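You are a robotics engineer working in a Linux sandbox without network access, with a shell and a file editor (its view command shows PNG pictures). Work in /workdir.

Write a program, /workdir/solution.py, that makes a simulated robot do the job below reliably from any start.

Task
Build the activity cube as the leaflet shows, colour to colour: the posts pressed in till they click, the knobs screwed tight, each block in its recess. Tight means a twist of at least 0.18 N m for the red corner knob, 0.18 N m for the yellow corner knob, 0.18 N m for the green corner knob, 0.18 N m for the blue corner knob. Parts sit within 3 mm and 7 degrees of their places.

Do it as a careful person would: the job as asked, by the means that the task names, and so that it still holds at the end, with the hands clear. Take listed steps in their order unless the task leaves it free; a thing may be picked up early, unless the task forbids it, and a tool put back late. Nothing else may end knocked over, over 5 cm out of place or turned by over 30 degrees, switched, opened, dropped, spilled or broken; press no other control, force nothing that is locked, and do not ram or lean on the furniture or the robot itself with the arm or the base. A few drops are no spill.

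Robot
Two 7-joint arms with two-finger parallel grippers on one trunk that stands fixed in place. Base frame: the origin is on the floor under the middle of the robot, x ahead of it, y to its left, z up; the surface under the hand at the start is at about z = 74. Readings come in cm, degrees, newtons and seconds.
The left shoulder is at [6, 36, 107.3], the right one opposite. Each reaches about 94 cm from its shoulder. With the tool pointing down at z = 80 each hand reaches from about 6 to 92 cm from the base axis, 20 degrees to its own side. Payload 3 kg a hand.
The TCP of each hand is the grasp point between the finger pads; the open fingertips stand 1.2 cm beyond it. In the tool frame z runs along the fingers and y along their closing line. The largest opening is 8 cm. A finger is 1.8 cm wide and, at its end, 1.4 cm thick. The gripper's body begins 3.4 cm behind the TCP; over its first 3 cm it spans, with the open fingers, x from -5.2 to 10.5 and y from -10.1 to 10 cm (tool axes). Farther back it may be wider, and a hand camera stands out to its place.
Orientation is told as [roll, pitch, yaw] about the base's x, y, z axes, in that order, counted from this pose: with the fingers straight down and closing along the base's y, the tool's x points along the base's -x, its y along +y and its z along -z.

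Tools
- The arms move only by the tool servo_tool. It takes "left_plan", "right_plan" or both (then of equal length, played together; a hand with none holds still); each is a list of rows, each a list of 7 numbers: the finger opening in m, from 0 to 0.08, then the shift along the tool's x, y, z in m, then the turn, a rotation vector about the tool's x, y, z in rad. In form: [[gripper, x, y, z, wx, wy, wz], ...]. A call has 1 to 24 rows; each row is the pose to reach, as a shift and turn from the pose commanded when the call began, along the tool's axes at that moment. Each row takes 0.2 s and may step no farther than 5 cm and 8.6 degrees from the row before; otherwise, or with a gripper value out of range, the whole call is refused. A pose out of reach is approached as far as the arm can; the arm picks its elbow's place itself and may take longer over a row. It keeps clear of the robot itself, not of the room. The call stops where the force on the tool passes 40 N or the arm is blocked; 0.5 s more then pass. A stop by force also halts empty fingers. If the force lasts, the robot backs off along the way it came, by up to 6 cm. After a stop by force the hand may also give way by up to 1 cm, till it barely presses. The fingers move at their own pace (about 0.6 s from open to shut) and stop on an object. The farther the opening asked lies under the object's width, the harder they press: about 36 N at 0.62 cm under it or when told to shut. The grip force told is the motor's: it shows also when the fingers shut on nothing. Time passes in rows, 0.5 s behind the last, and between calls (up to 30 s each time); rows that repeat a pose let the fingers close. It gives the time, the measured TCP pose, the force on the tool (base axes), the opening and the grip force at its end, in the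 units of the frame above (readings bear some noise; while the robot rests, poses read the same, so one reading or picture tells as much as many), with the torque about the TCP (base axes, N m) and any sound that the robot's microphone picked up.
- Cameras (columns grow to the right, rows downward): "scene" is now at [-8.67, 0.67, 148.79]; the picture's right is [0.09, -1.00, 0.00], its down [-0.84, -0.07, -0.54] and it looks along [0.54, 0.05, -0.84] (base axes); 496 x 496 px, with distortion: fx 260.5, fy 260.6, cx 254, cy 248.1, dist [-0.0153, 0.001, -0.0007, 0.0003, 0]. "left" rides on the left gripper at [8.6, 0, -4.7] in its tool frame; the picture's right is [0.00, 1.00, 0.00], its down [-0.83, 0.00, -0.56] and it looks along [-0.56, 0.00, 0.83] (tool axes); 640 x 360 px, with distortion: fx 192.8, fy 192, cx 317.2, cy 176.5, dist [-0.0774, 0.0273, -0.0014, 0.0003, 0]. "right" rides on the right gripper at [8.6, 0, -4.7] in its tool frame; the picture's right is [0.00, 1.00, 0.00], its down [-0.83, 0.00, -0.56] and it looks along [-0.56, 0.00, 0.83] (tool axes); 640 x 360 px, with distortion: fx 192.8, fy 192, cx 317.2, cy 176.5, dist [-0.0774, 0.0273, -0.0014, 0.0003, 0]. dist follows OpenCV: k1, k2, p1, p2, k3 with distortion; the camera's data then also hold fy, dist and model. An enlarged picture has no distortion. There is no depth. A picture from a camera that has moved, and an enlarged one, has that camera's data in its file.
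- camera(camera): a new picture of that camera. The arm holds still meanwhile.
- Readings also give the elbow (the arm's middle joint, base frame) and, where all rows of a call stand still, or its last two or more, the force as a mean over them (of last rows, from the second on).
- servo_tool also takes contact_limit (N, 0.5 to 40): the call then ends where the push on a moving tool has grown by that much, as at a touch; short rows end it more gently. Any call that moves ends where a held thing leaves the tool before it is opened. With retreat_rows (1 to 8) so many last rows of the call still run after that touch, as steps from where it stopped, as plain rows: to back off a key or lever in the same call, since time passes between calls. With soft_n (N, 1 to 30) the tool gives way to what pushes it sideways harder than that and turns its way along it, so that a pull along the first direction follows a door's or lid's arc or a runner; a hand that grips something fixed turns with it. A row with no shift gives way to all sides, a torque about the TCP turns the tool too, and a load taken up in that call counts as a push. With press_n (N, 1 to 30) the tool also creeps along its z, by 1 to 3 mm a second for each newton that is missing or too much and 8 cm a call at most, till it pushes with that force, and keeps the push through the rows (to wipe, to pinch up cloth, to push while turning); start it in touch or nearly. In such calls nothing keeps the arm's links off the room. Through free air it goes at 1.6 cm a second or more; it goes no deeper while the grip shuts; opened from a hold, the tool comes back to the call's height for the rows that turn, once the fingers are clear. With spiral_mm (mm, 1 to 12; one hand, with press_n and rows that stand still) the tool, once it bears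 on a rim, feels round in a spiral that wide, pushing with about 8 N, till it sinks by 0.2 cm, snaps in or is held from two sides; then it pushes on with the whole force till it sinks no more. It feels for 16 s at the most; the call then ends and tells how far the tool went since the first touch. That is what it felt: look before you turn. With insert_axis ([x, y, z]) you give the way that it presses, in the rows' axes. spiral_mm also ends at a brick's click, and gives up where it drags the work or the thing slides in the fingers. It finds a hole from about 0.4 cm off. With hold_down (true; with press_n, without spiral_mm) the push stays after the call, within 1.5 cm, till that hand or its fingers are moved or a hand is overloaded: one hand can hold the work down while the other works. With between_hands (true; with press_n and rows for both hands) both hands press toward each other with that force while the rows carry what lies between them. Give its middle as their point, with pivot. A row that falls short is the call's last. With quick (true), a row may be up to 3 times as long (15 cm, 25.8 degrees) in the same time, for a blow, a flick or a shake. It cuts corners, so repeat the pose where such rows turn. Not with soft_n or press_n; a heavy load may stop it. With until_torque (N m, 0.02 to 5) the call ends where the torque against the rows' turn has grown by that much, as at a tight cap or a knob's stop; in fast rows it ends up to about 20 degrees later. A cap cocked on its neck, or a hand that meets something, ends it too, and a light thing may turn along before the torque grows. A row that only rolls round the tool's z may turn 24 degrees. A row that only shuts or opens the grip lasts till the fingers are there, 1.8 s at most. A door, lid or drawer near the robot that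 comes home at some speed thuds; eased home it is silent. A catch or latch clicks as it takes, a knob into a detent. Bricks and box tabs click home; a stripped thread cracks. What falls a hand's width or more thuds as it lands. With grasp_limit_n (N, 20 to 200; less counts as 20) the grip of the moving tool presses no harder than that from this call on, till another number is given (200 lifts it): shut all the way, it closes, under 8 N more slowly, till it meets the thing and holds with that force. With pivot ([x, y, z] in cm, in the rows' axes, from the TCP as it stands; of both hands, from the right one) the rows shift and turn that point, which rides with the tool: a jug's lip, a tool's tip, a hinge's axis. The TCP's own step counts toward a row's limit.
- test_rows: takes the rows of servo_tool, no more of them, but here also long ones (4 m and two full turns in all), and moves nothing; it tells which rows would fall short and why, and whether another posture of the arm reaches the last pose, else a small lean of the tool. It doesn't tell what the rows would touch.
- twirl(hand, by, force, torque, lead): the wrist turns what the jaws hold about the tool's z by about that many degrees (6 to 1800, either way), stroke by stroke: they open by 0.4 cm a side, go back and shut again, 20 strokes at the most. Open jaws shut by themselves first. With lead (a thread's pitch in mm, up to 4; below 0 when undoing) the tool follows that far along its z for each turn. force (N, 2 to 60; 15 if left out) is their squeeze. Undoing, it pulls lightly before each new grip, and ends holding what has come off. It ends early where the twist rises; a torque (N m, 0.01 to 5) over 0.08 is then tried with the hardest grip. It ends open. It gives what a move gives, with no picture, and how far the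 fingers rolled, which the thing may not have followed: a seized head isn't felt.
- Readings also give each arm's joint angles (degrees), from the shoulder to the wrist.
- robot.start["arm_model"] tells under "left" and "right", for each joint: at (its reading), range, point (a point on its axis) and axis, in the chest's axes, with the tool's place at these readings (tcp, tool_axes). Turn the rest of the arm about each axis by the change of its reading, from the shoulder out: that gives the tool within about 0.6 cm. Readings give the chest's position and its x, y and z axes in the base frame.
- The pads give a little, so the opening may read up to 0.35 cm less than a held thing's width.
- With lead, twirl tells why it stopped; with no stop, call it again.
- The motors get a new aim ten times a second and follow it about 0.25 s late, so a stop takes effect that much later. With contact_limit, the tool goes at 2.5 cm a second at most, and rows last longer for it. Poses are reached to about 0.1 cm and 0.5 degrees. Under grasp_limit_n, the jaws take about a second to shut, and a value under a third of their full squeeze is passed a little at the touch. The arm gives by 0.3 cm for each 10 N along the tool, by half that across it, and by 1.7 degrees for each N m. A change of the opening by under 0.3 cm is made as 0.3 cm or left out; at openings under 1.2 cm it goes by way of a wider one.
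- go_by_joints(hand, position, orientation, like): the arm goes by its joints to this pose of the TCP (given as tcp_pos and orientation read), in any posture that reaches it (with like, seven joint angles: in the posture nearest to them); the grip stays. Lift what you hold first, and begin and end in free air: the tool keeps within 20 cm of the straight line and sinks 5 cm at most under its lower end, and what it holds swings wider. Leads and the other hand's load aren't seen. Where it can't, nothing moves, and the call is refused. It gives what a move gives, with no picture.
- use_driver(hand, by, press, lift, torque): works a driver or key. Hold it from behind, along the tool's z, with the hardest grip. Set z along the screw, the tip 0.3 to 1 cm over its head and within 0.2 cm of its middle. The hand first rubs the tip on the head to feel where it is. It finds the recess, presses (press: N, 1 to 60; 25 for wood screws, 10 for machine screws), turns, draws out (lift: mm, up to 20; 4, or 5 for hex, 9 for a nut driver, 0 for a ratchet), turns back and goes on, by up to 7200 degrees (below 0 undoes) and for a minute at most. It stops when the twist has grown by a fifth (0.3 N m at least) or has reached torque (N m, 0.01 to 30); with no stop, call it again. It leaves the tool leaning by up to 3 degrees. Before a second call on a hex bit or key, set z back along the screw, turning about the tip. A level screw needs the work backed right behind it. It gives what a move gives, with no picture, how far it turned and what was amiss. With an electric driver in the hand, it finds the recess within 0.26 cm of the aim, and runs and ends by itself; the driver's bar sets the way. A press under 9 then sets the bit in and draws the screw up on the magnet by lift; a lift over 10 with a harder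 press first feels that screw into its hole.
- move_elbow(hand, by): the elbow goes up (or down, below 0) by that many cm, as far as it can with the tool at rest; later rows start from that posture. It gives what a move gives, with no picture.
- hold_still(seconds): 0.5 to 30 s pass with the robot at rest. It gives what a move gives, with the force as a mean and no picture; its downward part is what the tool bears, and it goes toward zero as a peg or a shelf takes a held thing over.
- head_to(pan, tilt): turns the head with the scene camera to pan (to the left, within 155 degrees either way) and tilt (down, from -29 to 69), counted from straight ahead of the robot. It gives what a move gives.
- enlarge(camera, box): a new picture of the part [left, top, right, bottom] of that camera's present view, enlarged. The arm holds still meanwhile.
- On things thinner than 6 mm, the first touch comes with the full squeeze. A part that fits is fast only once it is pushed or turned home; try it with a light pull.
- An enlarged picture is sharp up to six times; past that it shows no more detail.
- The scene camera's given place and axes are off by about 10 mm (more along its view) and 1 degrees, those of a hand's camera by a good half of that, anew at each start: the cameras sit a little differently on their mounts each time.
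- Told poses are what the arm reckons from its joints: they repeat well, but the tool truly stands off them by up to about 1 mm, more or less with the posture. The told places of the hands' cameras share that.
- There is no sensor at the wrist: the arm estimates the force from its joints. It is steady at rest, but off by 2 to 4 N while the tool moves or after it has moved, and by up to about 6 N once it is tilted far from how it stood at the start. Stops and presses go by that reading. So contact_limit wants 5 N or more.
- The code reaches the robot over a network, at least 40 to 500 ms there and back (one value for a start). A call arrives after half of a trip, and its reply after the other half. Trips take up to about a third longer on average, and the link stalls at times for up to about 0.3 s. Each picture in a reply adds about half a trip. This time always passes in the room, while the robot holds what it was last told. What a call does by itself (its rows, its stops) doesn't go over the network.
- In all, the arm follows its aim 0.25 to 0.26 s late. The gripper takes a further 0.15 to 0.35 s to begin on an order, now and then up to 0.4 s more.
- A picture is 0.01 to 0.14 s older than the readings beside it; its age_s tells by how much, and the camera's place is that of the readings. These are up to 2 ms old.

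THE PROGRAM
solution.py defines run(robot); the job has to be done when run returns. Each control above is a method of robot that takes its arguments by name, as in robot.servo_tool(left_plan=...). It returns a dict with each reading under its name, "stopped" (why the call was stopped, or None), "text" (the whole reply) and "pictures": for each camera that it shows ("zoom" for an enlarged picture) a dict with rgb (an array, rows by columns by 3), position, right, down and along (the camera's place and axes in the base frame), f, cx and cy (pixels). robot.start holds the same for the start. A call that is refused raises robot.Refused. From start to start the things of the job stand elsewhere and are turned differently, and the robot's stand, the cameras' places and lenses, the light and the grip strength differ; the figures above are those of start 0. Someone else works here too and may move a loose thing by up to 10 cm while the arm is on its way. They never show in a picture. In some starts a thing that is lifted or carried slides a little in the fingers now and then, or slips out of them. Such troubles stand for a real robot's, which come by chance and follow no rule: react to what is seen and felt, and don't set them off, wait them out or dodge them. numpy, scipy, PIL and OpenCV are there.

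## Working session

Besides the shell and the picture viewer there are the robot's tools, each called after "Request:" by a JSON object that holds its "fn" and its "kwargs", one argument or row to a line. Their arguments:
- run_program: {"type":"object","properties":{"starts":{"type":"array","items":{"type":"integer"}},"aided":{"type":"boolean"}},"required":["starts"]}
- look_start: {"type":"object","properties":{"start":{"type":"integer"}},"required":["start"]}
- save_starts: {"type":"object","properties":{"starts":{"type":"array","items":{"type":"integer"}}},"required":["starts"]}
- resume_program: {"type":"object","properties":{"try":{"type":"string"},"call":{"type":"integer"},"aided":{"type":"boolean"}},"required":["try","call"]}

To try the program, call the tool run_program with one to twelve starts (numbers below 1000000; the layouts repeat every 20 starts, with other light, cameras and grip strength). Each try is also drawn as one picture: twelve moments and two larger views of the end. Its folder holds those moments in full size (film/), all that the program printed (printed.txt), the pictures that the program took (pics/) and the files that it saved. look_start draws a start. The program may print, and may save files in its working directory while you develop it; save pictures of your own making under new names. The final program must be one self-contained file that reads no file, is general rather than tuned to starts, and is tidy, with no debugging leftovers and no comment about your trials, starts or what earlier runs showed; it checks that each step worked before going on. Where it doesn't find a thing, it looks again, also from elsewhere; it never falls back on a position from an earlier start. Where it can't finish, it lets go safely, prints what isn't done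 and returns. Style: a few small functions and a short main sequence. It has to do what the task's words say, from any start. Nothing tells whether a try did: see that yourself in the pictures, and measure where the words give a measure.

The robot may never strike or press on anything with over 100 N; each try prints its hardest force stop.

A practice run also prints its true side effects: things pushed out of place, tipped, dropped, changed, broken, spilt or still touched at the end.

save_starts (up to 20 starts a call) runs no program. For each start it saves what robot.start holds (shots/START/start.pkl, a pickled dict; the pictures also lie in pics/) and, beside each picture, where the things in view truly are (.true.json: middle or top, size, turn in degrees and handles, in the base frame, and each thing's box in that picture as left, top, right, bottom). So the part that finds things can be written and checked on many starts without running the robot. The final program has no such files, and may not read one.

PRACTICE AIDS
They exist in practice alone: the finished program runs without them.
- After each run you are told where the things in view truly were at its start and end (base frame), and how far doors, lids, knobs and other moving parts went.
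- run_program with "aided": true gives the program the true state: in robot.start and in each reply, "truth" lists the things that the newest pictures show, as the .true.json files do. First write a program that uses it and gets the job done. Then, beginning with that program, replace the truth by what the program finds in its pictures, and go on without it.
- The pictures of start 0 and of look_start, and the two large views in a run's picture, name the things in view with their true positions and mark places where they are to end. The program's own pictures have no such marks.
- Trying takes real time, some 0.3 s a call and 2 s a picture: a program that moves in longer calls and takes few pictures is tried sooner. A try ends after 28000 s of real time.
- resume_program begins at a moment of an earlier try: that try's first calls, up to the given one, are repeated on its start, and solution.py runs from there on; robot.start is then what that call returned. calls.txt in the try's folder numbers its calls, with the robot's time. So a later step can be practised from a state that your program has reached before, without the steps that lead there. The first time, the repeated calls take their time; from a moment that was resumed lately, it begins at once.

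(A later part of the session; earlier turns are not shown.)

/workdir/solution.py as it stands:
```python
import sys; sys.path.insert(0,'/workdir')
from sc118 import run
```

```bash
cd /workdir && cp my/cube_v8c.py solution.py && sed -n 520,980p cube.py
```

```text
                break
        require(stopped or norm(target[:3, 3] - self.pose[:3, 3]) < 3, "the place is out of reach")
        return bool(stopped)

    def reaches(self, poses):
        """Whether the arm could go through these poses from where it is."""
        steps = [step_of(inv(self.pose) @ pose) for pose in poses]
        reply = self.robot.test_rows(**{self.side + "_plan": self.rows(steps)})
        return self.side + " hand would fall short" not in reply

    def settle(self, target, tip):
        """Goes to the pose and corrects till the point `tip` of the tool is there."""
        self.go(target)
        for _ in range(3):
            off = carry(target, tip) - carry(self.pose, tip)
            if norm(off[:2]) < 0.04:
                return
            self.go(frame(*0.8 * off) @ self.pose)
        require(norm(off) < 0.3, "the place is out of reach")

    def lower(self, by, stride, limit):
        """Down till it touches something; tells whether it did."""
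        return self.go(frame(z=-by) @ self.pose, stride, rest=1, contact_limit=limit)

    def rise(self, height, slack=0.5):
        if self.pose[2, 3] < height - slack:
            self.go(frame(z=height - self.pose[2, 3]) @ self.pose, 1.5 if self.holding else 4, rest=0)

    def travel(self, target, height):
        """Up to the height, across, and cautiously down to the pose, turning the wrist the way it has room."""
        self.rise(height)
        if abs(wrap(yaw_of(self.pose) - self.easy_yaw) - wrap(yaw_of(target) - self.easy_yaw)) > 170:
            self.go(tool(*self.pose[:3, 3], self.easy_yaw), rest=0)
        if target[2, 3] > height - 0.5:
            self.go(target)
        else:
            self.go(frame(z=height - target[2, 3]) @ target, rest=0)
            require(not self.go(target, 1.0, contact_limit=15), "something is in the hand's way")

    def park(self):
        """Out of the head camera's way, and back to the upright posture that the arm drifts from as it works."""
        if not self.parked:
            place, wrist = [42, 45 * self.sign, 105], self.reply[self.side + "_joint angles"][-1]
            self.rise(100)
            if not WRIST_FREE[0] < wrist < WRIST_FREE[1]:
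                self.go(self.pose @ frame(yaw=np.clip(wrist, *WRIST_FREE) - wrist), rest=0)
            if self.reaches([tool(*place)]):
                self.go(tool(*place))
            with suppress(Setback):
                self.call("go_by_joints", hand=self.side, position=place, orientation=[0, 0, 0],
                          like=[14 * self.sign, -30, 0, 152, 0, 58, 14 * self.sign])
        self.parked = True

    def grip(self, opening, **options):
        self.opening, self.holding = opening, None
        return self.play([np.zeros(6)] * 4, **options)

    def take(self, width):
        self.grip(0)
        require(abs(self.width - width) < 0.3, "the fingers did not close on it")
        self.holding, self.clicked = width, False

    def drag(self, top, shift):
        """Sets the shut fingertips on the top of a thing and slides it under a light push; `shift` is in tool axes."""
        self.opening = 0
        self.travel(frame(z=2.2) @ top, self.pose[2, 3])
        self.grip(0)
        require(self.lower(2, 0.15, 5), "it is no longer where it was")
        self.play([np.r_[shift, 0, 0, 0] * share for share in np.linspace(0.1, 1, 12)], press_n=4)
        self.rise(top[2, 3] + 4)

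    def insert(self, held, there, depth, play, spirals):
        """Lowers the held thing into its place; tells whether it went home.

        If it meets the rim, it is pushed once for each of `spirals`, feeling round by that many mm."""
        def gap():
            return (inv(there) @ self.pose @ held)[2, 3]

        self.settle(there @ frame(z=depth + 0.4) @ inv(held), held[:3, 3])
        touched = self.lower(gap() + 1.3, 0.12, 8)
        for spiral in spirals:
            if gap() > play and not self.clicked:
                self.play([np.zeros(6)] * 5, press_n=8, **({"spiral_mm": spiral} if spiral else {}))
                if play < gap() < depth - 0.8:
                    self.lower(gap() + 1.3, 0.12, 8)
        aside = norm((inv(there) @ self.pose @ held)[:2, 3])
        return self.clicked or touched and -0.9 < gap() < play and aside < 0.55

    def twirl(self, by, lead, **options):
        """Turns what stands between the fingers; tells whether the twist stopped it, and how far it went."""
        width, self.holding = self.holding or self.opening - 1.5, None
        stopped = self.call("twirl", hand=self.side, by=by, lead=lead, **options)
        require(self.width > width - 0.5, "it fell off its thread")
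        turned = abs(self.reply["fingers rolled"])
        self.grip(width + 1.5)
        return "twist" in stopped, turned

    def fingers(self):
        """Room round both fingers, where no outline can be trusted."""
        inner = self.width / 2 - 0.1
        return [carry(self.pose, box((-1.05, 1.05), (s * inner, s * (inner + 1.8)), (-4, 1.35))) for s in (-1, 1)]

    def calibrate(self, shape, pose):
        """Finds how the camera really sits on the hand from views of a thing that lies still; returns its pose."""
        seen = []
        for x, y, height, yaw in ((-3, 0, 27, 0), (-1, 9, 17, 0), (-1, -8, 17, 0), (-1, 0, 17, 70), (-7, 0, 17, 0),
                                  (1, 2, 17, -90), (-8, 2, 25, -90), (0, 0, 22, -170), (0, 0, 22, -45)):
            self.go(tool(pose[0, 3] + x, pose[1, 3] + y * self.sign, TABLE + height, yaw * self.sign), rest=3)
            view = self.look(shape, pose, 1.5 if seen else 4)
            there, share = seek(view, shape, pose, 5, 10, (1, 1, 1, 2, 2, 5))
            require(share > 0.4, "the base is not where it was seen")
            pose = pose if seen else frame(*there[:2, 3], TABLE, yaw_of(there))
            marks = trace(view, shape, there, 0.12)
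            seen.append((view, marks[marks[:, 7] > 0][::2]))

        def errors(step):
            return np.concatenate([misfit(v, m, pose @ nudge(step[6:]), v.told @ nudge(step[:6])) for v, m in seen])

        weights = np.concatenate([marks[:, 8] for _, marks in seen])
        step = adjust(errors, weights, (3, 3, 3, 6, 6, 6, 3, 3, 0, 0, 0, 10), 0.05)
        require(np.percentile(np.abs(errors(step)), 85) < 0.1, "the views of the base disagree")
        self.fix = nudge(step[:6])
        self.balance(view, there)
        return pose @ nudge(step[6:])


# ---------------------------------------------------------------- the parts

class Part:
    """shape, grasp: in its own frame, foot at z = 0. seat: in the cube's frame. period: turn that changes nothing."""
    stand_off = (0, 0, 9)       # from the grasp to the first look at it
    last_look = 3.0             # height over the grasp of the last look
    pick_yaw = place_yaw = 0    # of the right hand, where nothing is in its way; the left one mirrors them
    drift, swivel = 0.04, 0.3   # how far it may sit shifted across the fingers, and turned about them
    pivot = 0                   # and how far it may have swung between them
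    play = 0.4                  # it is in if it ends no higher over its seat than this
    spirals = (0, 3, 4)         # how it is helped over the rim of its seat
    tries = 3                   # how often it is offered to its seat before it is taken anew
    loose = True                # it waits in no holder, so it may stand on the tray or beside it
    shortfalls = (0.3, 0.3)     # for each round of tries to take it: how far over the grasp the fingers may stop
    askew = 35                  # how far the closing jaws can turn it, once it has toppled
    spots = box((0,), (0,), (0.4, 1))   # where it may then be held: from the grasp, in the tool's axes
    tips = (0, -15, 15, -28, 28)        # and how far from upright it may be set down

    @property
    def waiting(self):
        """Its shape where it waits on the tray."""
        return getattr(self, "stand", self.shape)

    @property
    def colour(self):
        return self.shape[0][0]

    def turned(self, pose, yaw):
        """Its poses that look like this one; first those in which the hand holds it at about this yaw."""
        options = [pose @ frame(yaw=turn) for turn in np.arange(0, 360, max(self.period, 22.5))]
        return sorted(options, key=lambda option: abs(wrap(yaw_of(option @ self.grasp) - yaw)))

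    def trim(self, change, bumped):
        """How far to correct its place along the tool's x, after it was seen to have moved by `change` in the hand."""
        return 0

    def footing(self, views, pose, landing):
        """How much speaks for this end of the toppled part being its foot."""
        return pose[2, 2]

    def fasten(self, arm, there):
        pass

    def added_to(self, model, seat):
        """The cube's model with this part in it."""
        return model + moved(self.shape, seat)


class Post(Part):
    period, width, entry, play, loose = 90, 2.2, 1.2, 0.35, False
    last_look, drift, shortfalls = 5.0, 0, (0.3,)
    askew, spots, tips = 48, box((0,), (0,), (0.4, 1.6, 4, 6.5, 8)), (0, -90, 90)
    grasp = tool(z=9.1)

    def __init__(self, colour):
        self.name, self.seat = colour + " post", frame(*6.8 * np.array(CORNERS[colour]), 0.8)
        rib = np.vstack([box((.36, 1.1), (.36, 1.1), (0, 9.13)), box((.52, 1.1), (.52, 1.1), (9.63,))])
        core, foot = box((-.6, .6), (-.6, .6), (0, 9.63)), box((-1.1, 1.1), (-1.1, 1.1), (0, 1.2))
        self.shape = [(colour, body) for body in [rib * (i, j, 1) for i, j in CORNERS.values()] + [core, foot]]
        self.shape.append((None, prism(8, [(9.63, .5), (12.1, .5)])))
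        self.stand = [(colour, np.maximum(body, (-9, -9, 2.1))) for colour, body in self.shape[:5]]
        self.stand += [self.shape[-1], (None, box((-2, 2), (-2, 2), (0, 2.3)))]

    def footing(self, views, pose, landing):
        """How much the pictures differ from their surroundings where it would have its stud."""
        contrast = 0
        for view in views:
            line, depth = view.project(carry(pose, box((0,), (0,), np.linspace(10.3, 11.7, 8))))
            across = (line[-1] - line[0])[::-1] * (1, -1)
            across *= view.f / depth.mean() / (norm(across) + 1e-9)
            strip = sample(view.rgb, line[:, None] + np.array([-0.85, -0.3, 0, 0.3, 0.85])[:, None] * across)
            contrast += np.minimum(*[norm(strip[:, 1:4] - strip[:, [k]], axis=2).max(1) for k in (0, 4)]).mean()
        return contrast

    def fasten(self, arm, there):
        for _ in range(2):
            for push in (12, 17, 22, 26, 30, 30):
                if not arm.clicked:
                    require((inv(there @ self.grasp) @ arm.pose)[2, 3] < 1.2, "it gives way under the push")
                    arm.play([np.zeros(6)] * 5, press_n=push)
            if not arm.clicked:
                arm.lower(1.5, 0.07, 40)
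            if arm.clicked:
                return
            arm.grip(self.width + 0.8)
            arm.take(self.width)
        raise Setback("it did not click")


class Panel(Part):
    period, width, entry, play, loose = 180, 0.6, 8.5, 1.2, False
    drift, pivot, spirals, tries, shortfalls = 0.3, 4, (), 5, (0.3,)
    stand_off, pick_yaw, place_yaw = (0, -7, 8), 90, 45
    askew, spots, tips = 50, box((-4.7, -3.3, -1.6, 0, 1.6, 3.3, 4.7), (0,), (0.5, 1.9, 3.3, 4.7, 6.1)), (0, -90, 90)
    grasp = tool(z=7.5, yaw=90)

    def __init__(self, colour, x, y):
        self.name, self.seat = colour + " panel", frame(6.8 * x, 6.8 * y, 2.0, 90 * y)
        board = box((-.28, .28), (-6.1, 6.1), (0, 8.4))
        faces = [(colour, box((x,), (-6.07, 6.07), (0.03, 8.37))) for x in (-.28, .28)]
        rims = [("wood", board[side]) for side in (board[:, 2] > 0, board[:, 1] > 0, board[:, 1] < 0)]
        self.shape = faces + rims + [(None, board)]

    def trim(self, change, bumped):
        """Seen edge-on, a small shift is mostly the camera's error. An end that met a post has been swung up by it."""
        if bumped:
            return 0.1 * np.sign(change[4]) * (abs(change[4]) > 0.15)
        return -np.clip(0.65 * (change[0] + self.grasp[2, 3] * np.radians(change[4])), -0.11, 0.11)

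    def footing(self, views, pose, landing):
        return -norm(pose[:3, 3] - landing)

    def added_to(self, model, seat):
        return model + moved(self.shape[-1:], seat)


class Lid(Part):
    name, period, width, entry, swivel = "lid", 360, 2.35, 2.4, 3
    grasp, seat = tool(z=3.1), frame(z=10.5)
    shape = plate(1.42, 6.8, 1.745) + [(None, prism(12, [(1.4, 1.2), (4, 1.2)]))]

    def added_to(self, model, seat):
        return moved(self.shape, seat)


class Knob(Part):
    period, width, entry, play, spirals = 45, 2.6, 1.0, 0.95, (0,)
    pick_yaw = place_yaw = 90
    grasp, shortfalls = tool(z=1.4), (0.3, 0.95)        # the second round may stop on the tray's rim

    def __init__(self, colour):
        self.name, self.seat = colour + " knob", frame(*6.8 * np.array(CORNERS[colour]), 11.92)
        self.shape = [(colour, prism(8, [(0, 1.14), (.22, 1.357), (1.55, 1.357), (1.84, 1.18), (2, .7)], 22.5))]

    def footing(self, views, pose, landing):
        return fit(views, self.shape, pose, TOPPLED)[1] + 0.3 * pose[2, 2]

    def fasten(self, arm, there):
        """Starts it under a light push, and turns it down its six turns till a second try finds it tight too.

        One that binds much sooner sits askew and is begun again."""
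        arm.play([step_of(frame(yaw=max(0, turn))) for turn in range(-30, 140, 10)], press_n=7)
        rolled, stops, lead = 130, 0, 1.25
        for _ in range(10):
            torque, force = (0.3, 15) if rolled < 2600 else (0.25, 40) if rolled < 4200 else (0.2, 40)
            tight, turned = arm.twirl(1800, lead, torque=torque, force=force)
            rolled, lead = rolled + turned, 0.2
            if tight and rolled < 1500:
                rolled, lead = max(0, rolled - arm.twirl(-rolled, -1.25)[1]), 1.25
                continue
            arm.go(tool(*arm.pose[:2, 3], there[2, 3] + 1.5, yaw_of(arm.pose) + 45))
            stops += tight
            if tight and (stops > 1 or arm.twirl(60, lead, torque=0.2, force=40)[0]):
                return
        require(stops, "it did not get tight")


class Block(Part):
    entry, play = 0.8, 0.3

    def __init__(self, colour, sides, radius, x, y):
        self.name, self.seat, self.period = colour + " block", frame(x, y, 11.12), 360 / sides
        turn, inner = 45 * (sides == 4), radius * np.cos(np.pi / sides)
        bevel = radius * (1 - 0.1 / inner)
        self.shape = [(colour, prism(sides, [(0, bevel), (.1, radius), (2.9, radius), (3, bevel)], turn))]
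        if sides == 3:
            self.width, self.grasp = radius + inner, tool((radius - inner) / 2, 0, 2.6, 90)
        else:
            self.width, self.grasp = 2 * inner, tool(z=2.6)
        self.pick_yaw, self.place_yaw = 90, 90 * bool(y)


BASE = plate(2.0, 3.94, 1.11)
# The tray of the panels, from the middle of the posts' holder: its floor, its rim, that holder, the panels' pegs.
RACK = ([box((-13.9, 13.9), ys, (0, z)) for ys, z in (((-8.2, 18.5), 0), ((-8.2, -7.8), 1), ((18.1, 18.5), 1))]
        + [box((13.5 * s, 13.9 * s), (-8.2, 18.5), (0, 1)) for s in (-1, 1)] + [box((-12.2, 12.2), (-2, 2), (0, 1.6))]
        + [box((x - .9, x + .9), (y - .5, y + .5), (0, 2.6)) for x in (-9.3, -3.1, 3.1, 9.3) for y in (7.1, 13.9)])
PARTS = ([Post(colour) for colour in CORNERS]
         + [Panel("pink", 0, 1), Panel("teal", 1, 0), Panel("purple", 0, -1), Panel("orange", -1, 0), Lid()]
         + [Knob(colour) for colour in CORNERS]
         + [Block("yellow", 6, 1.668, 0, 5), Block("green", 3, 2.086, 4.65, 0),
            Block("blue", 4, 1.904, 0, -5), Block("red", 32, 1.47, -5, 0)])


# ---------------------------------------------------------------- the work

class Bench:
    """The robot, and what it knows of the cube: its pose and what it looks like so far."""

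    def __init__(self, robot):
        self.left, self.right = self.arms = Arm(robot, "left"), Arm(robot, "right")
        self.head = Head(robot)
        self.model, self.cube, self.home = BASE, None, None
        self.levels = dict.fromkeys(PARTS, TRAY)        # the height of what each part stands on
        self.sources = {}                               # where each part stood when it was first taken

    def rack(self):
        """The bodies of the panels' tray, placed by where the posts stood in it; none till all were taken."""
        posts = np.array([pose[:2, 3] for part, pose in self.sources.items() if isinstance(part, Post)])
        if len(posts) < 4:
            return []
        along = posts[posts[:, 0].argmax()] - posts[posts[:, 0].argmin()]
        yaw = np.degrees(np.arctan2(along[1], along[0])) + 180 * (posts[0, 1] > self.home[1])
        return [carry(frame(*posts.mean(0), TRAY, yaw), body) for body in RACK]

    def surveys(self, shape, period, z, possible):
        """Likely poses of the shape, each from new pictures: of the head camera, and of the hands' from the sides."""
        for cameras in ([self.head] * 2, [self.head] * 2, self.arms, [self.head] * 2, self.arms):
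            for arm in self.arms:
                arm.park()
            pose = likeliest(cameras, shape, period, z, possible)
            if pose is not None:
                yield pose

    def find_cube(self):
        pose = next(self.surveys(self.model, 360, TABLE, lambda *_: True), None)
        require(pose is not None, "the cube is not to be seen")
        self.cube = pose

    def on_table(self, spot):
        """Whether what seems to be there is neither on the floor nor a picture on the leaflet behind the cube."""
        x, y = spot[:2] - self.home
        return x > -25 and (x < 13 or abs(y) > 25)

    def in_the_open(self, view, pose):
        """Whether it is on the table, and no part of the cube."""
        top = np.vstack([body for _, body in self.model])[:, 2].max()
        cube = carry(self.cube, box((-8.8, 8.8), (-8.8, 8.8), (0, top)))
        return self.on_table(pose[:3, 3]) and not blocked(view.pose[:3, 3], carry(pose, [[0, 0, 1]]), cube)[0]

    def track(self, arm, hidden=()):
        """Measures the cube with this hand's camera; tells whether it was there."""
        view, hidden = arm.look(self.model, self.cube), arm.fingers() + list(hidden)
        guess = frame(*self.cube[:2, 3], TABLE, yaw_of(self.cube))
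        pose, share = fit(view, self.model, guess, (1, 1, 0.05, 0, 0, 5), hidden)
        if share < 0.6:
            pose, share = max((pose, share), seek(view, self.model, guess, 3, 10, hidden=hidden), key=lambda f: f[1])
        if share > 0.45:
            self.cube = pose
        return share > 0.45

    def sight_cube(self, arm):
        """Measures the cube from above with an empty hand, and looks for it first if it has been moved."""
        for _ in range(2):
            (self.left if arm is self.right else self.right).park()
            arm.opening = 8.0
            arm.travel(self.cube @ tool(z=CLEAR + 2.5 - TABLE), CLEAR + 2)
            if self.track(arm):
                return
            self.find_cube()
        raise Setback("the cube cannot be made out")

    def calibrate(self, arm):
        self.find_cube()
        self.head.balance(self.head.look(BASE, self.cube, 2), self.cube)
        seen, self.cube = self.cube, arm.calibrate(BASE, self.cube)
        self.head.agree(seen, self.cube)
        self.home = self.cube[:2, 3]

    def overreach(self):
        """How far the cube has to come nearer for both hands to reach all its corners."""
        posts = carry(self.cube, box((-6.8, 6.8), (-6.8, 6.8), (0,)))
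        return (posts[:, 0] - 6 - np.sqrt(REACH ** 2 - (posts[:, 1] + 36) ** 2)).max()

    def draw_near(self, arm):
        """Slides the bare base toward the robot, with two fingers behind its far edge."""
        for _ in range(4):
            self.sight_cube(arm)
            if self.overreach() < 0.5:
                return
            behind = frame(*self.cube[:3, 3], wrap(yaw_of(self.cube), 90)) @ tool(10.5, 0, 1.8)
            arm.travel(frame(z=3) @ behind, CLEAR - 5)
            require(not arm.lower(3, 0.5, 10), "something is in the way behind the base")
            pull = self.overreach() + 0.3
            arm.go(frame(-pull - 0.8) @ arm.pose, 0.4, contact_limit=20)
            arm.go(frame(1) @ arm.pose)
            self.cube = frame(-pull) @ self.cube
        raise Setback("the base stays out of reach")

    def ways_to(self, arm, part, pose):
        """The yaws in which the hand can take the part without meeting the cube, the handiest first."""
        def free(hand):
            x, y, z = np.abs(carry(inv(self.cube) @ hand, WRIST)).T
            return not part.loose or np.all((np.maximum(x, y) > 9.8) | (z > 15))

        hands = [option @ part.grasp for option in part.turned(pose, -arm.sign * part.pick_yaw)]
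        return [yaw_of(hand) for hand in hands if free(hand)]


def sight(arm, part, pose, enough=(0.65, 0.5)):
    """The hand camera's view of the part from above and its pose in that view, if it stands near this pose."""
    arm.opening = part.width + 1.6
    for needed in enough:
        pose = part.turned(pose, -arm.sign * part.pick_yaw)[0]
        arm.travel(pose @ part.grasp @ frame(*np.multiply(part.stand_off, (1, -1, -1))), CLEAR + 2)
        view = arm.look(part.waiting, pose, 4)
        pose, share = seek(view, part.waiting, pose, 4, min(part.period / 2, 60), hidden=arm.fingers())
        if share > needed:
            return view, pose
        if share < 0.25:
            break
    return None


def locate(bench, part):
    """The arm that is to take the part, and its sighting of it."""
    empty = []

    def possible(view, pose):
        return bench.in_the_open(view, pose) and all(norm(pose[:2, 3] - place) > 1.5 for place in empty)

    for guess in bench.surveys(part.waiting, part.period, bench.levels[part], possible):
        arm = bench.left if guess[1, 3] > bench.cube[1, 3] else bench.right
        sighting = sight(arm, part, guess)
        if sighting:
            return arm, sighting
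        empty.append(guess[:2, 3])
    raise Setback("it is not to be seen")


def sight_again(arm, part, pose):
    sighting = sight(arm, part, pose)
    require(sighting, "it is no longer where it was")
    return sighting


def reach_for(arm, part, sighting, yaw):
    """Takes a last look from close by and lowers the open fingers round the part, unless they bump; gives its pose."""
    pose = part.turned(sighting[1], yaw)[0]
    hand = pose @ part.grasp
    arm.travel(frame(z=part.last_look) @ hand, arm.pose[2, 3])
    view = arm.look(part.waiting, pose)
    pose, share = fit(view, part.waiting, pose, hidden=arm.fingers())
    if share < 0.55:
        sought = seek(view, part.waiting, pose, 2, 15, hidden=arm.fingers())
```

```bash
cd /workdir && sed -n 980,1420p cube.py
```

```text
        sought = seek(view, part.waiting, pose, 2, 15, hidden=arm.fingers())
        pose, share = max((pose, share), sought, key=lambda f: f[1])
    require(share > 0.33 and norm(pose[:2, 3] - sighting[1][:2, 3]) < 1.6, "it is no longer where it was")
    lift = lift_between([sighting, (view, pose)])
    if part.loose and 0.25 < abs(lift) < 2.5:
        ray = pose[:3, 3] + (0, 0, 1.2) - view.pose[:3, 3]
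        pose, _ = fit(view, part.waiting, frame(*ray * lift / ray[2]) @ pose, hidden=arm.fingers())
    pose = part.turned(pose, yaw_of(hand))[0]
    arm.settle(frame(z=2.5) @ pose @ part.grasp, (0, 0, 0))
    arm.go(pose @ part.grasp, 0.4, rest=1, contact_limit=10)
    return pose


def make_room(arm, part, pose, yaw):
    """Slides the part along the fingers' closing line, away from another that is in a finger's way; gives its pose."""
    hand = part.turned(pose, yaw)[0] @ part.grasp
    others = neighbours(part, [arm.look(part.shape, pose, 6)], pose[:3, 3])
    across, along, _ = np.vstack([np.zeros((0, 3)), *bodies(others, inv(hand))]).T
    in_the_way = along[(np.abs(across) < 1.5) & (np.abs(along) < part.width / 2 + 2.4)]
    if not len(in_the_way):
        return pose
    shift, top = np.array([0, -2.5 * np.sign(in_the_way.mean()), 0]), np.vstack(bodies(part.shape, pose))[:, 2].max()
    arm.drag(frame(z=top - hand[2, 3]) @ hand, shift)
    return frame(*hand[:3, :3] @ shift) @ pose


def pick(bench, arm, part, sighting):
    """Takes the part that was sighted, from a side that has room; returns its pose as it stood and in the hand."""
    arm.opening = part.width + 1.6
    for shortfall in part.shortfalls:
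        yaws = bench.ways_to(arm, part, sighting[1])
        for yaw in yaws[:5]:
            pose = reach_for(arm, part, sighting, yaw)
            off = step_of(inv(arm.pose) @ pose @ part.grasp)
            if off[2] < shortfall:
                with suppress(Setback):
                    arm.take(part.width)
                    return pose, nudge(off * (1, 0, 1, 0, 1, 0)) @ inv(part.grasp)
                arm.grip(part.width + 1.6)
            sighting = sight_again(arm, part, pose)
        if part.loose and yaws:
            sighting = sight_again(arm, part, make_room(arm, part, sighting[1], yaws[0]))
    raise Setback("the fingers find no room beside it")


def in_hand(arm, part, held, doubt):
    """The part's pose in the hand as the hand's camera shows it now; it may have slid down between the fingers."""
    view = arm.look(part.shape, arm.pose @ held, 1.5)
    hand = view.told @ inv(arm.mount)
    pose, share = hand, 0.0
    tight = np.array([part.drift, .1, .4, .3, part.pivot, part.swivel])
    for slack in [tight, np.maximum(tight, (.2, 0, 0, 0, 2, 0))][doubt:]:
        for slide in (0, 0.5, 1, 1.5) if share < 0.55 else ():
            found = fit(view, moved(part.shape, held), hand @ frame(z=slide), slack, arm.fingers(), 0.5)
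            if found[1] > share + 0.04:
                pose, share = found
    require(share > 0.3, "it cannot be made out in the hand")
    return inv(hand) @ pose @ held


def hover(bench, arm, part, held, seat):
    """Brings the held part over its seat, a panel beside it, and measures the cube from there."""
    aside = frame(*seat[:2, 3] * 0.6 * isinstance(part, Panel), part.entry + 2.5)
    for _ in range(3):
        arm.travel(bench.cube @ aside @ seat @ inv(held), CLEAR + part.grasp[2, 3])
        if isinstance(part, Lid) or bench.track(arm, bodies(part.shape, arm.pose @ held)):
            return
        bench.find_cube()
    raise Setback("the cube cannot be made out")


def place(bench, arm, part, held):
    """Sets the held part into its seat; returns the seat in the cube's frame."""
    seat = inv(bench.cube) @ part.turned(bench.cube @ part.seat, -arm.sign * part.place_yaw)[0]
    trim = np.eye(4)
    for attempt in range(part.tries):
        hover(bench, arm, part, held, seat)
        before, held = held, in_hand(arm, part, held, attempt == 1)
        trim[0, 3] += part.trim(step_of(held @ inv(before)), attempt > 0)
        if isinstance(part, Panel):
            arm.go(bench.cube @ seat @ frame(z=part.entry + 2.5) @ inv(trim @ held), rest=0)
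        if arm.insert(trim @ held, bench.cube @ seat, part.entry, part.play, part.spirals):
            return seat
    raise Setback("it does not go into its place")


def put_back(arm, part, held, source):
    """Returns the held part to where it was taken, or else sets it down where the hand is."""
    try:
        arm.travel(source @ frame(z=4) @ inv(held), CLEAR + part.grasp[2, 3])
        with suppress(Setback):
            held = in_hand(arm, part, held, False)
        arm.insert(held, source, 2.7, 0.5, (0,) if part.loose else part.spirals)
    except Setback:
        if arm.holding:
            arm.lower(arm.pose[2, 3] - TABLE, 0.3, 8)
    arm.grip(part.width + 1.4)


def astray(bench, arm, part, seat):
    """Looks at the part that was let go. Gives nothing if it sits in its seat, and else the view and its pose."""
    before, bench.model = bench.model, part.added_to(bench.model, seat)
    for height in (6, 10):
        spot = (bench.cube if isinstance(part, Panel) else bench.cube @ seat)[:2, 3]
        level = (bench.cube @ seat @ part.grasp)[2, 3] + height + 2 * isinstance(part, Panel)
        arm.travel(tool(*spot, level, yaw_of(arm.pose)), level)
        bench.track(arm)
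        there = bench.cube @ seat
        view = arm.look(part.shape, there, 1.5)
        hidden = arm.fingers() + ([] if isinstance(part, Lid) else bodies(before, bench.cube))
        pose, share = max((fit(view, part.shape, there @ frame(z=z), (.2, .2, .5, 2, 2, 10), hidden)
                           for z in (0, 0.8)), key=lambda found: found[1])
        off = step_of(inv(there) @ pose)
        if share > 0.45 and np.all(np.abs([*off[:5], wrap(off[5], part.period)]) < (.4, .4, .3, 4, 4, 7)):
            return None
    bench.model = before
    require(share > 0.4, "it is not in its place")
    return view, frame(*pose[:3, 3], yaw_of(pose))


# ---------------------------------------------------------------- a part that has toppled

APPROACH = [frame(z=-back) for back in (5, 2.5, 0)]
ASKEW = [frame(z=0.6) @ nudge([0, 0, 0, tilt, 0, twist]) @ frame(z=-0.6)
         for tilt, twist in product(range(-70, 71, 10), range(-60, 61, 15))]


def look_round(bench, arm, spot):
    """Wide views of the spot from five sides."""
    views, arm.opening = [], 8.0
    for turn in (144, 72, 0, -72, -144):
        hand = tool(*spot[:2], CLEAR + 3, arm.easy_yaw + turn) @ frame(3)
        with suppress(Setback):
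            arm.travel(frame(min(0, bench.home[0] + 9 - hand[0, 3])) @ hand, CLEAR + 3)
            views.append(arm.look([(None, box(*[(-4, 4)] * 3))], frame(*spot), 9))
    return views


def neighbours(part, views, spot):
    """The shape of the later parts that the views show waiting near the spot."""
    shape = []
    for other in PARTS[PARTS.index(part) + 1:]:
        turn = min(other.period / 2, 60) if other.loose and other.period < 360 else 15
        roughs = [(*next(search(view, other.waiting, frame(*spot[:2], TRAY), 22, turn)), view) for view in views]
        found = [seek(view, other.waiting, rough, 2, 5, LEANING) for rough, score, view in roughs if score > 0.04]
        pose, share = max(found, key=lambda f: f[1], default=(None, 0))
        if share > (0.75 if other.colour == part.colour else 0.4):
            shape += moved(other.shape, pose)
    return shape


def pose_among(part, views, known, landing):
    """The pose of a part that lies any way round near where it landed, and the share of its outline that agrees."""
    found = [(view, patch, view.ground(patch, TRAY + 3))
             for view in views for patch in patches(view, part.colour, known)]
    found = [(view, patch, at.mean(0), cv2.contourArea(np.float32(at[:, :2]))) for view, patch, at in found
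             if norm(at.mean(0) - landing) < 25]
    require(found, "it is not to be seen")
    spot = max(found, key=lambda f: f[3])[2]
    points = np.vstack([body for colour, body in part.shape if colour == part.colour])
    near = {view: [patch for seen, patch, at, _ in found if seen is view and norm(at - spot) < 3 + np.ptp(points) / 2]
            for view in views}
    roughs = tumbled([(view, np.vstack(near[view])) for view in views if near[view]], points, spot)[:8]
    hidden = bodies(known, frame())
    pose, share = max((fit(views, part.shape, rough, TOPPLED, hidden) for rough in roughs), key=lambda f: f[1])
    over = pose @ frame(z=points[:, 2].max(), roll=180)
    return max(pose, over, key=lambda end: part.footing(views, end, landing)), share


def examine(bench, arm, part, landing):
    """The pose of a part that has fallen, and the shape of what stands round it."""
    built = moved(sum((moved(done.shape, done.seat) for done in PARTS[:PARTS.index(part)]), BASE), bench.cube)
    spot = landing + (0, 0, 3)
    for _ in range(2):
        views = look_round(bench, arm, spot)
        known = built + neighbours(part, views, spot)
        pose, share = pose_among(part, views, known, landing)
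        aimed, spot = spot, np.vstack(bodies(part.shape, pose)).mean(0)
        if share > 0.5 and norm(spot[:2] - aimed[:2]) < 6:
            break
    require(share > 0.33, "it cannot be made out where it fell")
    return pose, known


class Clutter:
    """The heights of what stands on the table: these bodies, and the leaflet behind the cube's first place."""

    def __init__(self, known, home):
        leaflet = [box((14.5 + k, 35 - k), (-25, 21), (0, 3 * k + 3)) + (*home, TABLE) for k in range(10)]
        heights = np.full((800, 800), TABLE, np.float32)
        for body in sorted(leaflet + known, key=lambda body: body[:, 2].max()):
            cv2.fillConvexPoly(heights, cv2.convexHull(self.cells(body)), float(body[:, 2].max()))
        self.exact = heights
        self.near, self.wide = cv2.dilate(heights, np.ones((3, 3))), cv2.dilate(heights, np.ones((7, 7))).clip(RIM)

    @staticmethod
    def cells(points):
        return np.int32(4 * (points[:, :2] + (50, 100))).clip(0, 799)

    def plane_under(self, points):
        """The slopes along x and y, and the height at its middle, at which a board of these points comes to rest."""
        offsets = np.c_[points[:, :2] - points[:, :2].mean(0), np.ones(len(points))]
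        return linprog((0, 0, 1), -offsets, -self.exact[tuple(self.cells(points).T[::-1])], bounds=(None, None)).x

    def room(self, hand, opening):
        """How high the gripper's body stands over all that, up to 2 cm; below 0 if something is in its way."""
        def over(heights, points):
            points = carry(hand, points)
            return (points[:, 2] - heights[tuple(self.cells(points).T[::-1])]).min()

        return min(2, over(self.wide, WRIST)) if over(self.near, JAWS * (1, opening / 2 + 1.4, 1)) > 0.2 else -1


def holds(part):
    """Cost and pose of the tool on the part, swung about the closing line, for all holds that keep it off the palm."""
    corners = np.vstack(bodies(part.shape, frame()))
    for turn, spot, flip, swing, back in product(np.arange(0, 180, max(part.period, 45)), part.spots, (0, 180),
                                                 range(-180, 180, 10), (0, 0.6)):
        hold = frame(yaw=turn) @ part.grasp @ frame(*spot, flip, swing) @ frame(z=-back)
        if carry(inv(hold), corners)[:, 2].min() > -3.1:
            yield back + (1 + hold[2, 2]) / 2, hold


def pickups(part, pose, hold, clutter):
    """Cost, pose and opening of a hand that comes square on, or so little askew that the jaws right the part."""
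    corners = np.vstack([body for colour, body in part.shape if colour])
    bulk = box(*[np.linspace(a, b, int((b - a) / 0.3) + 2) for a, b in zip(corners.min(0), corners.max(0))])
    bulk = bulk[norm(bulk - hold[:3, 3], axis=1) < 5]
    for turn in ASKEW:
        hand, askew = pose @ hold @ turn, np.degrees(np.arccos(min(1, turn[1, 1])))
        if askew < part.askew and hand[2, 2] < 0.1 and abs(hand[2, 1]) < 0.7:
            x, y, z = carry(inv(hold @ turn), bulk).T
            between = (np.abs(x) < 1.1) & (z < 1.35)
            hand, opening = hand @ frame(y=(y[between].min() + y[between].max()) / 2), np.ptp(y[between]) + 1.2
            if opening < 8 and clutter.room(hand, opening) > 0:
                room = min(clutter.room(hand @ step, opening) for step in APPROACH)
                spin = abs(np.cross(carry(inv(hold), corners.mean(0)), turn[:3, 1])[1]) * askew / 80
                if room > 0:
                    yield askew / 10 + spin + 2 * max(0, z[between].min() + 0.8) - 0.7 * room, hand, opening


def slides(part, pose, clutter):
    """Cost, shift and new pose for each way to slide a lying panel till it tips, so that an edge stands up."""
    board = carry(pose, box((0,), np.linspace(-6, 6, 31), np.linspace(0.1, 8.3, 22)))
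    middle = board.mean(0)
    for way in ring(16, 1, 0):
        rests = []
        for length in np.arange(0, 8.1, 0.5):
            rests.append(clutter.plane_under(board + length * way))
            if length and rests[-1][2] > rests[-2][2] + 0.3:
                break
            if length > 1:
                slope = min(norm(rest[:2]) for rest in rests[-2:])
                up, old = np.r_[-rests[-1][:2], 1], pose[:3, 0] * np.sign(pose[2, 0])
                turn = Rotation.align_vectors([up], [old])[0].as_rotvec(degrees=True)
                new = nudge([*middle[:2] + length * way[:2], rests[-1][2] + 0.3, *turn]) @ frame(*-middle) @ pose
                if slope > 0.3:
                    yield length / 20 - 4 * slope, (length - 0.25) * way, new


def setdowns(part, hold, clearing, clutter):
    """Cost and pose of the part in the clearing: upright, on an edge from where it falls upright, or on its side."""
    corners = np.vstack(bodies(part.shape, frame()))
    for yaw, tip in product(range(0, 360, 45), part.tips):
        pose = frame(*clearing, yaw) @ hold @ frame(pitch=tip) @ inv(hold)
        pose[:3, 3] += clearing - np.r_[carry(pose, corners).mean(0)[:2], carry(pose, corners)[:, 2].min()]
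        room = clutter.room(pose @ hold, part.width + 1.6)
        if room > 0:
            yield abs(tip) / 20 - room / 2, pose


def pinch(arm, part, hand):
    """Comes in along the fingers, shuts them, and lifts, so that the part turns square between them."""
    arm.travel(frame(z=6) @ hand @ APPROACH[0], HIGH)
    for target, stride in ((hand @ APPROACH[0], 0.5), (hand, 0.3)):
        if arm.go(target, stride, rest=1, contact_limit=10) and norm(arm.pose[:3, 3] - target[:3, 3]) > 0.6:
            arm.go(arm.pose @ APPROACH[1])
            raise Setback("the fingers bumped into something")
    arm.grip(0)
    arm.go(frame(z=10) @ hand, 1.0)
    arm.take(part.width)


class Rescue:
    """Gets a part back on its foot that was taken from `source` and left the fingers over `landing`."""

    def __init__(self, bench, arm, part, source, landing):
        self.bench, self.arm, self.part, self.source, self.landing = bench, arm, part, source, landing
        self.station = tool(48, 28 * arm.sign, HIGH, arm.easy_yaw)
        self.clearing = np.r_[bench.home + (-4, 52 * arm.sign), TABLE]
        self.tried, self.verdicts = [], {}

    def within_reach(self, *way):
        key = tuple((way[-1][:3, :3] * 4).round().ravel()), len(way)
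        if key not in self.verdicts and len(self.verdicts) < 120:
            self.verdicts[key] = self.arm.reaches([frame(z=HIGH - way[0][2, 3]) @ way[0], *way])
        return self.verdicts.get(key)

    def plan(self, pose, clutter):
        """The hand's pose and opening to take the fallen part, and the part's poses in the hand and set down."""
        part, home, options = self.part, self.bench.home, []
        trays = Clutter([box((-14, 20), (-40, 40), (0, 13)) + (*home, TABLE)], home)
        for awkward, hold in holds(part):
            ways = list(pickups(part, pose, hold, clutter))
            for (cost, hand, opening), (more, rest) in product(ways, ways and setdowns(part, hold, self.clearing, trays)):
                cost += awkward + more + 3 * sum(norm(hand[:3] - old[:3]) < 1.5 for old in self.tried)
                options.append((cost, hand, opening, inv(hold), rest))
        for _, hand, opening, held, rest in sorted(options, key=lambda option: option[0]):
            if self.within_reach(hand @ APPROACH[0], hand) and self.within_reach(rest @ inv(held)):
                return hand, opening, held, rest
        return None

    def tip(self, pose, clutter):
        """Slides a panel that lies too flat to where it tips and can be taken."""
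        top = np.vstack(bodies(self.part.shape, pose)).mean(0) + (0, 0, 0.3)
        hands = [tool(*top, self.arm.easy_yaw + yaw) @ frame(roll=roll)
                 for roll in (0, 12, -12) for yaw in (0, 30, -30, 60, -60, 90, -90, 120, -120, 150, -150)]
        tried = []
        for _, shift, tipped in sorted(slides(self.part, pose, clutter), key=lambda slide: slide[0]):
            hand = next((hand for hand in hands if min(clutter.room(frame(*way) @ hand @ frame(z=-1.2), 0)
                                                       for way in (0 * shift, shift)) > 0), None)
            if hand is not None and len(tried) < 6 and all(norm(shift - other) > 2 for other in tried):
                tried.append(shift)
                if self.plan(tipped, clutter):
                    return self.arm.drag(hand, shift @ hand[:3, :3])
        raise Setback("the hand finds no way to it")

    def set_down(self, held, pose):
        """Puts the held part on bare table in or near this pose and lets it settle; returns where it stands."""
        arm = self.arm
        try:
            arm.travel(self.station, HIGH)
            arm.travel(tool(*self.clearing[:2] - (5, 17 * arm.sign), HIGH), HIGH)
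            view = arm.look([(None, box((-14, 14), (-14, 14), (0,)))], frame(*self.clearing))
            pose = frame(*bare_spot(view, self.clearing) - self.clearing) @ pose
            arm.travel(self.station, HIGH)
            arm.travel(frame(z=4) @ pose @ inv(held), HIGH)
            arm.lower(7, 0.25, 7)
        finally:
            self.landing = np.r_[(arm.pose @ held)[:2, 3], TRAY]
        for gap in (0.7, 1.6):
            arm.grip(self.part.width + gap)
        arm.rise(HIGH)
        arm.go(self.station)
        return frame(z=TABLE - pose[2, 3]) @ pose

    def sighting(self):
        """A new sighting of the part, which is first set down elsewhere if it has toppled or stands by the cube."""
        bench, arm, part = self.bench, self.arm, self.part
        sighting = not part.loose and sight(arm, part, self.source, (0.72,))
        for _ in range(5):
            if sighting:
                break
            pose, known = examine(bench, arm, part, self.landing)
            if pose[2, 2] < 0.998 or not bench.ways_to(arm, part, pose):
                clutter = Clutter(bodies(known, frame()) + bench.rack(), bench.home)
                arm.travel(self.station, HIGH)
                plan = self.plan(pose, clutter)
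                if not plan:
                    require(isinstance(part, Panel), "the hand finds no way to it")
                    self.tip(pose, clutter)
                    continue
                hand, arm.opening, held, rest = plan
                self.tried.append(hand)
                try:
                    pinch(arm, part, hand)
                    pose = self.set_down(held, rest)
                except Setback as trouble:
                    print("Setback:", trouble)
                    arm.grip(min(8.0, arm.width + 1.4))
                    continue
            sighting = pose[2, 2] > 0.8 and sight(arm, part, frame(*pose[:3, 3], yaw_of(pose)))
        require(sighting, "it cannot be stood up")
        bench.levels[part] = sighting[1][2, 3]
        return sighting


# ---------------------------------------------------------------- the sequence

def install(bench, part):
    """Finds the part, takes it to its seat and makes sure that it is in."""
    if isinstance(part, Lid):
        bench.sight_cube(bench.left)
    arm, sighting = locate(bench, part)
    for _ in range(4):
        source, held = pick(bench, arm, part, sighting)
        bench.sources.setdefault(part, source)
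        try:
            seat = place(bench, arm, part, held)
            part.fasten(arm, bench.cube @ seat)
        except Setback as trouble:
            require(arm.holding or isinstance(trouble, Slip), trouble)
            if arm.holding:
                put_back(arm, part, held, source)
            require(not isinstance(part, Lid), trouble)
            print("Setback:", trouble)
            sighting = Rescue(bench, arm, part, source, np.r_[(arm.pose @ held)[:2, 3], TRAY]).sighting()
            continue
        arm.grip(part.width + 1.4)
        if isinstance(part, (Post, Knob)):
            bench.model = part.added_to(bench.model, seat)
            return
        sighting = astray(bench, arm, part, seat)
        if not sighting:
            return
    raise Setback("it does not stay in its place")


def persist(bench, step, subject):
    """Does the step, and does it anew after a setback."""
    for attempts_left in (4, 3, 2, 1, 0):
        try:
            return step(subject)
        except Setback as trouble:
            print("Setback:", trouble)
            for arm in bench.arms:
                if not arm.parked:
                    arm.grip(min(8.0, arm.width + 1.4))
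            if not attempts_left:
                raise


def build(bench, todo):
    try:
        persist(bench, bench.calibrate, bench.right)
        persist(bench, bench.calibrate, bench.left)
        persist(bench, bench.draw_near, bench.left)
        while todo:
            persist(bench, lambda part: install(bench, part), todo[0])
            todo.pop(0)
    except Setback as trouble:
        print(f"Stopped, as {trouble}. Not done:", ", ".join(part.name for part in todo))
    for arm in bench.arms:
        with suppress(Setback):
            arm.park()


def run(robot):
    build(Bench(robot), list(PARTS))
```

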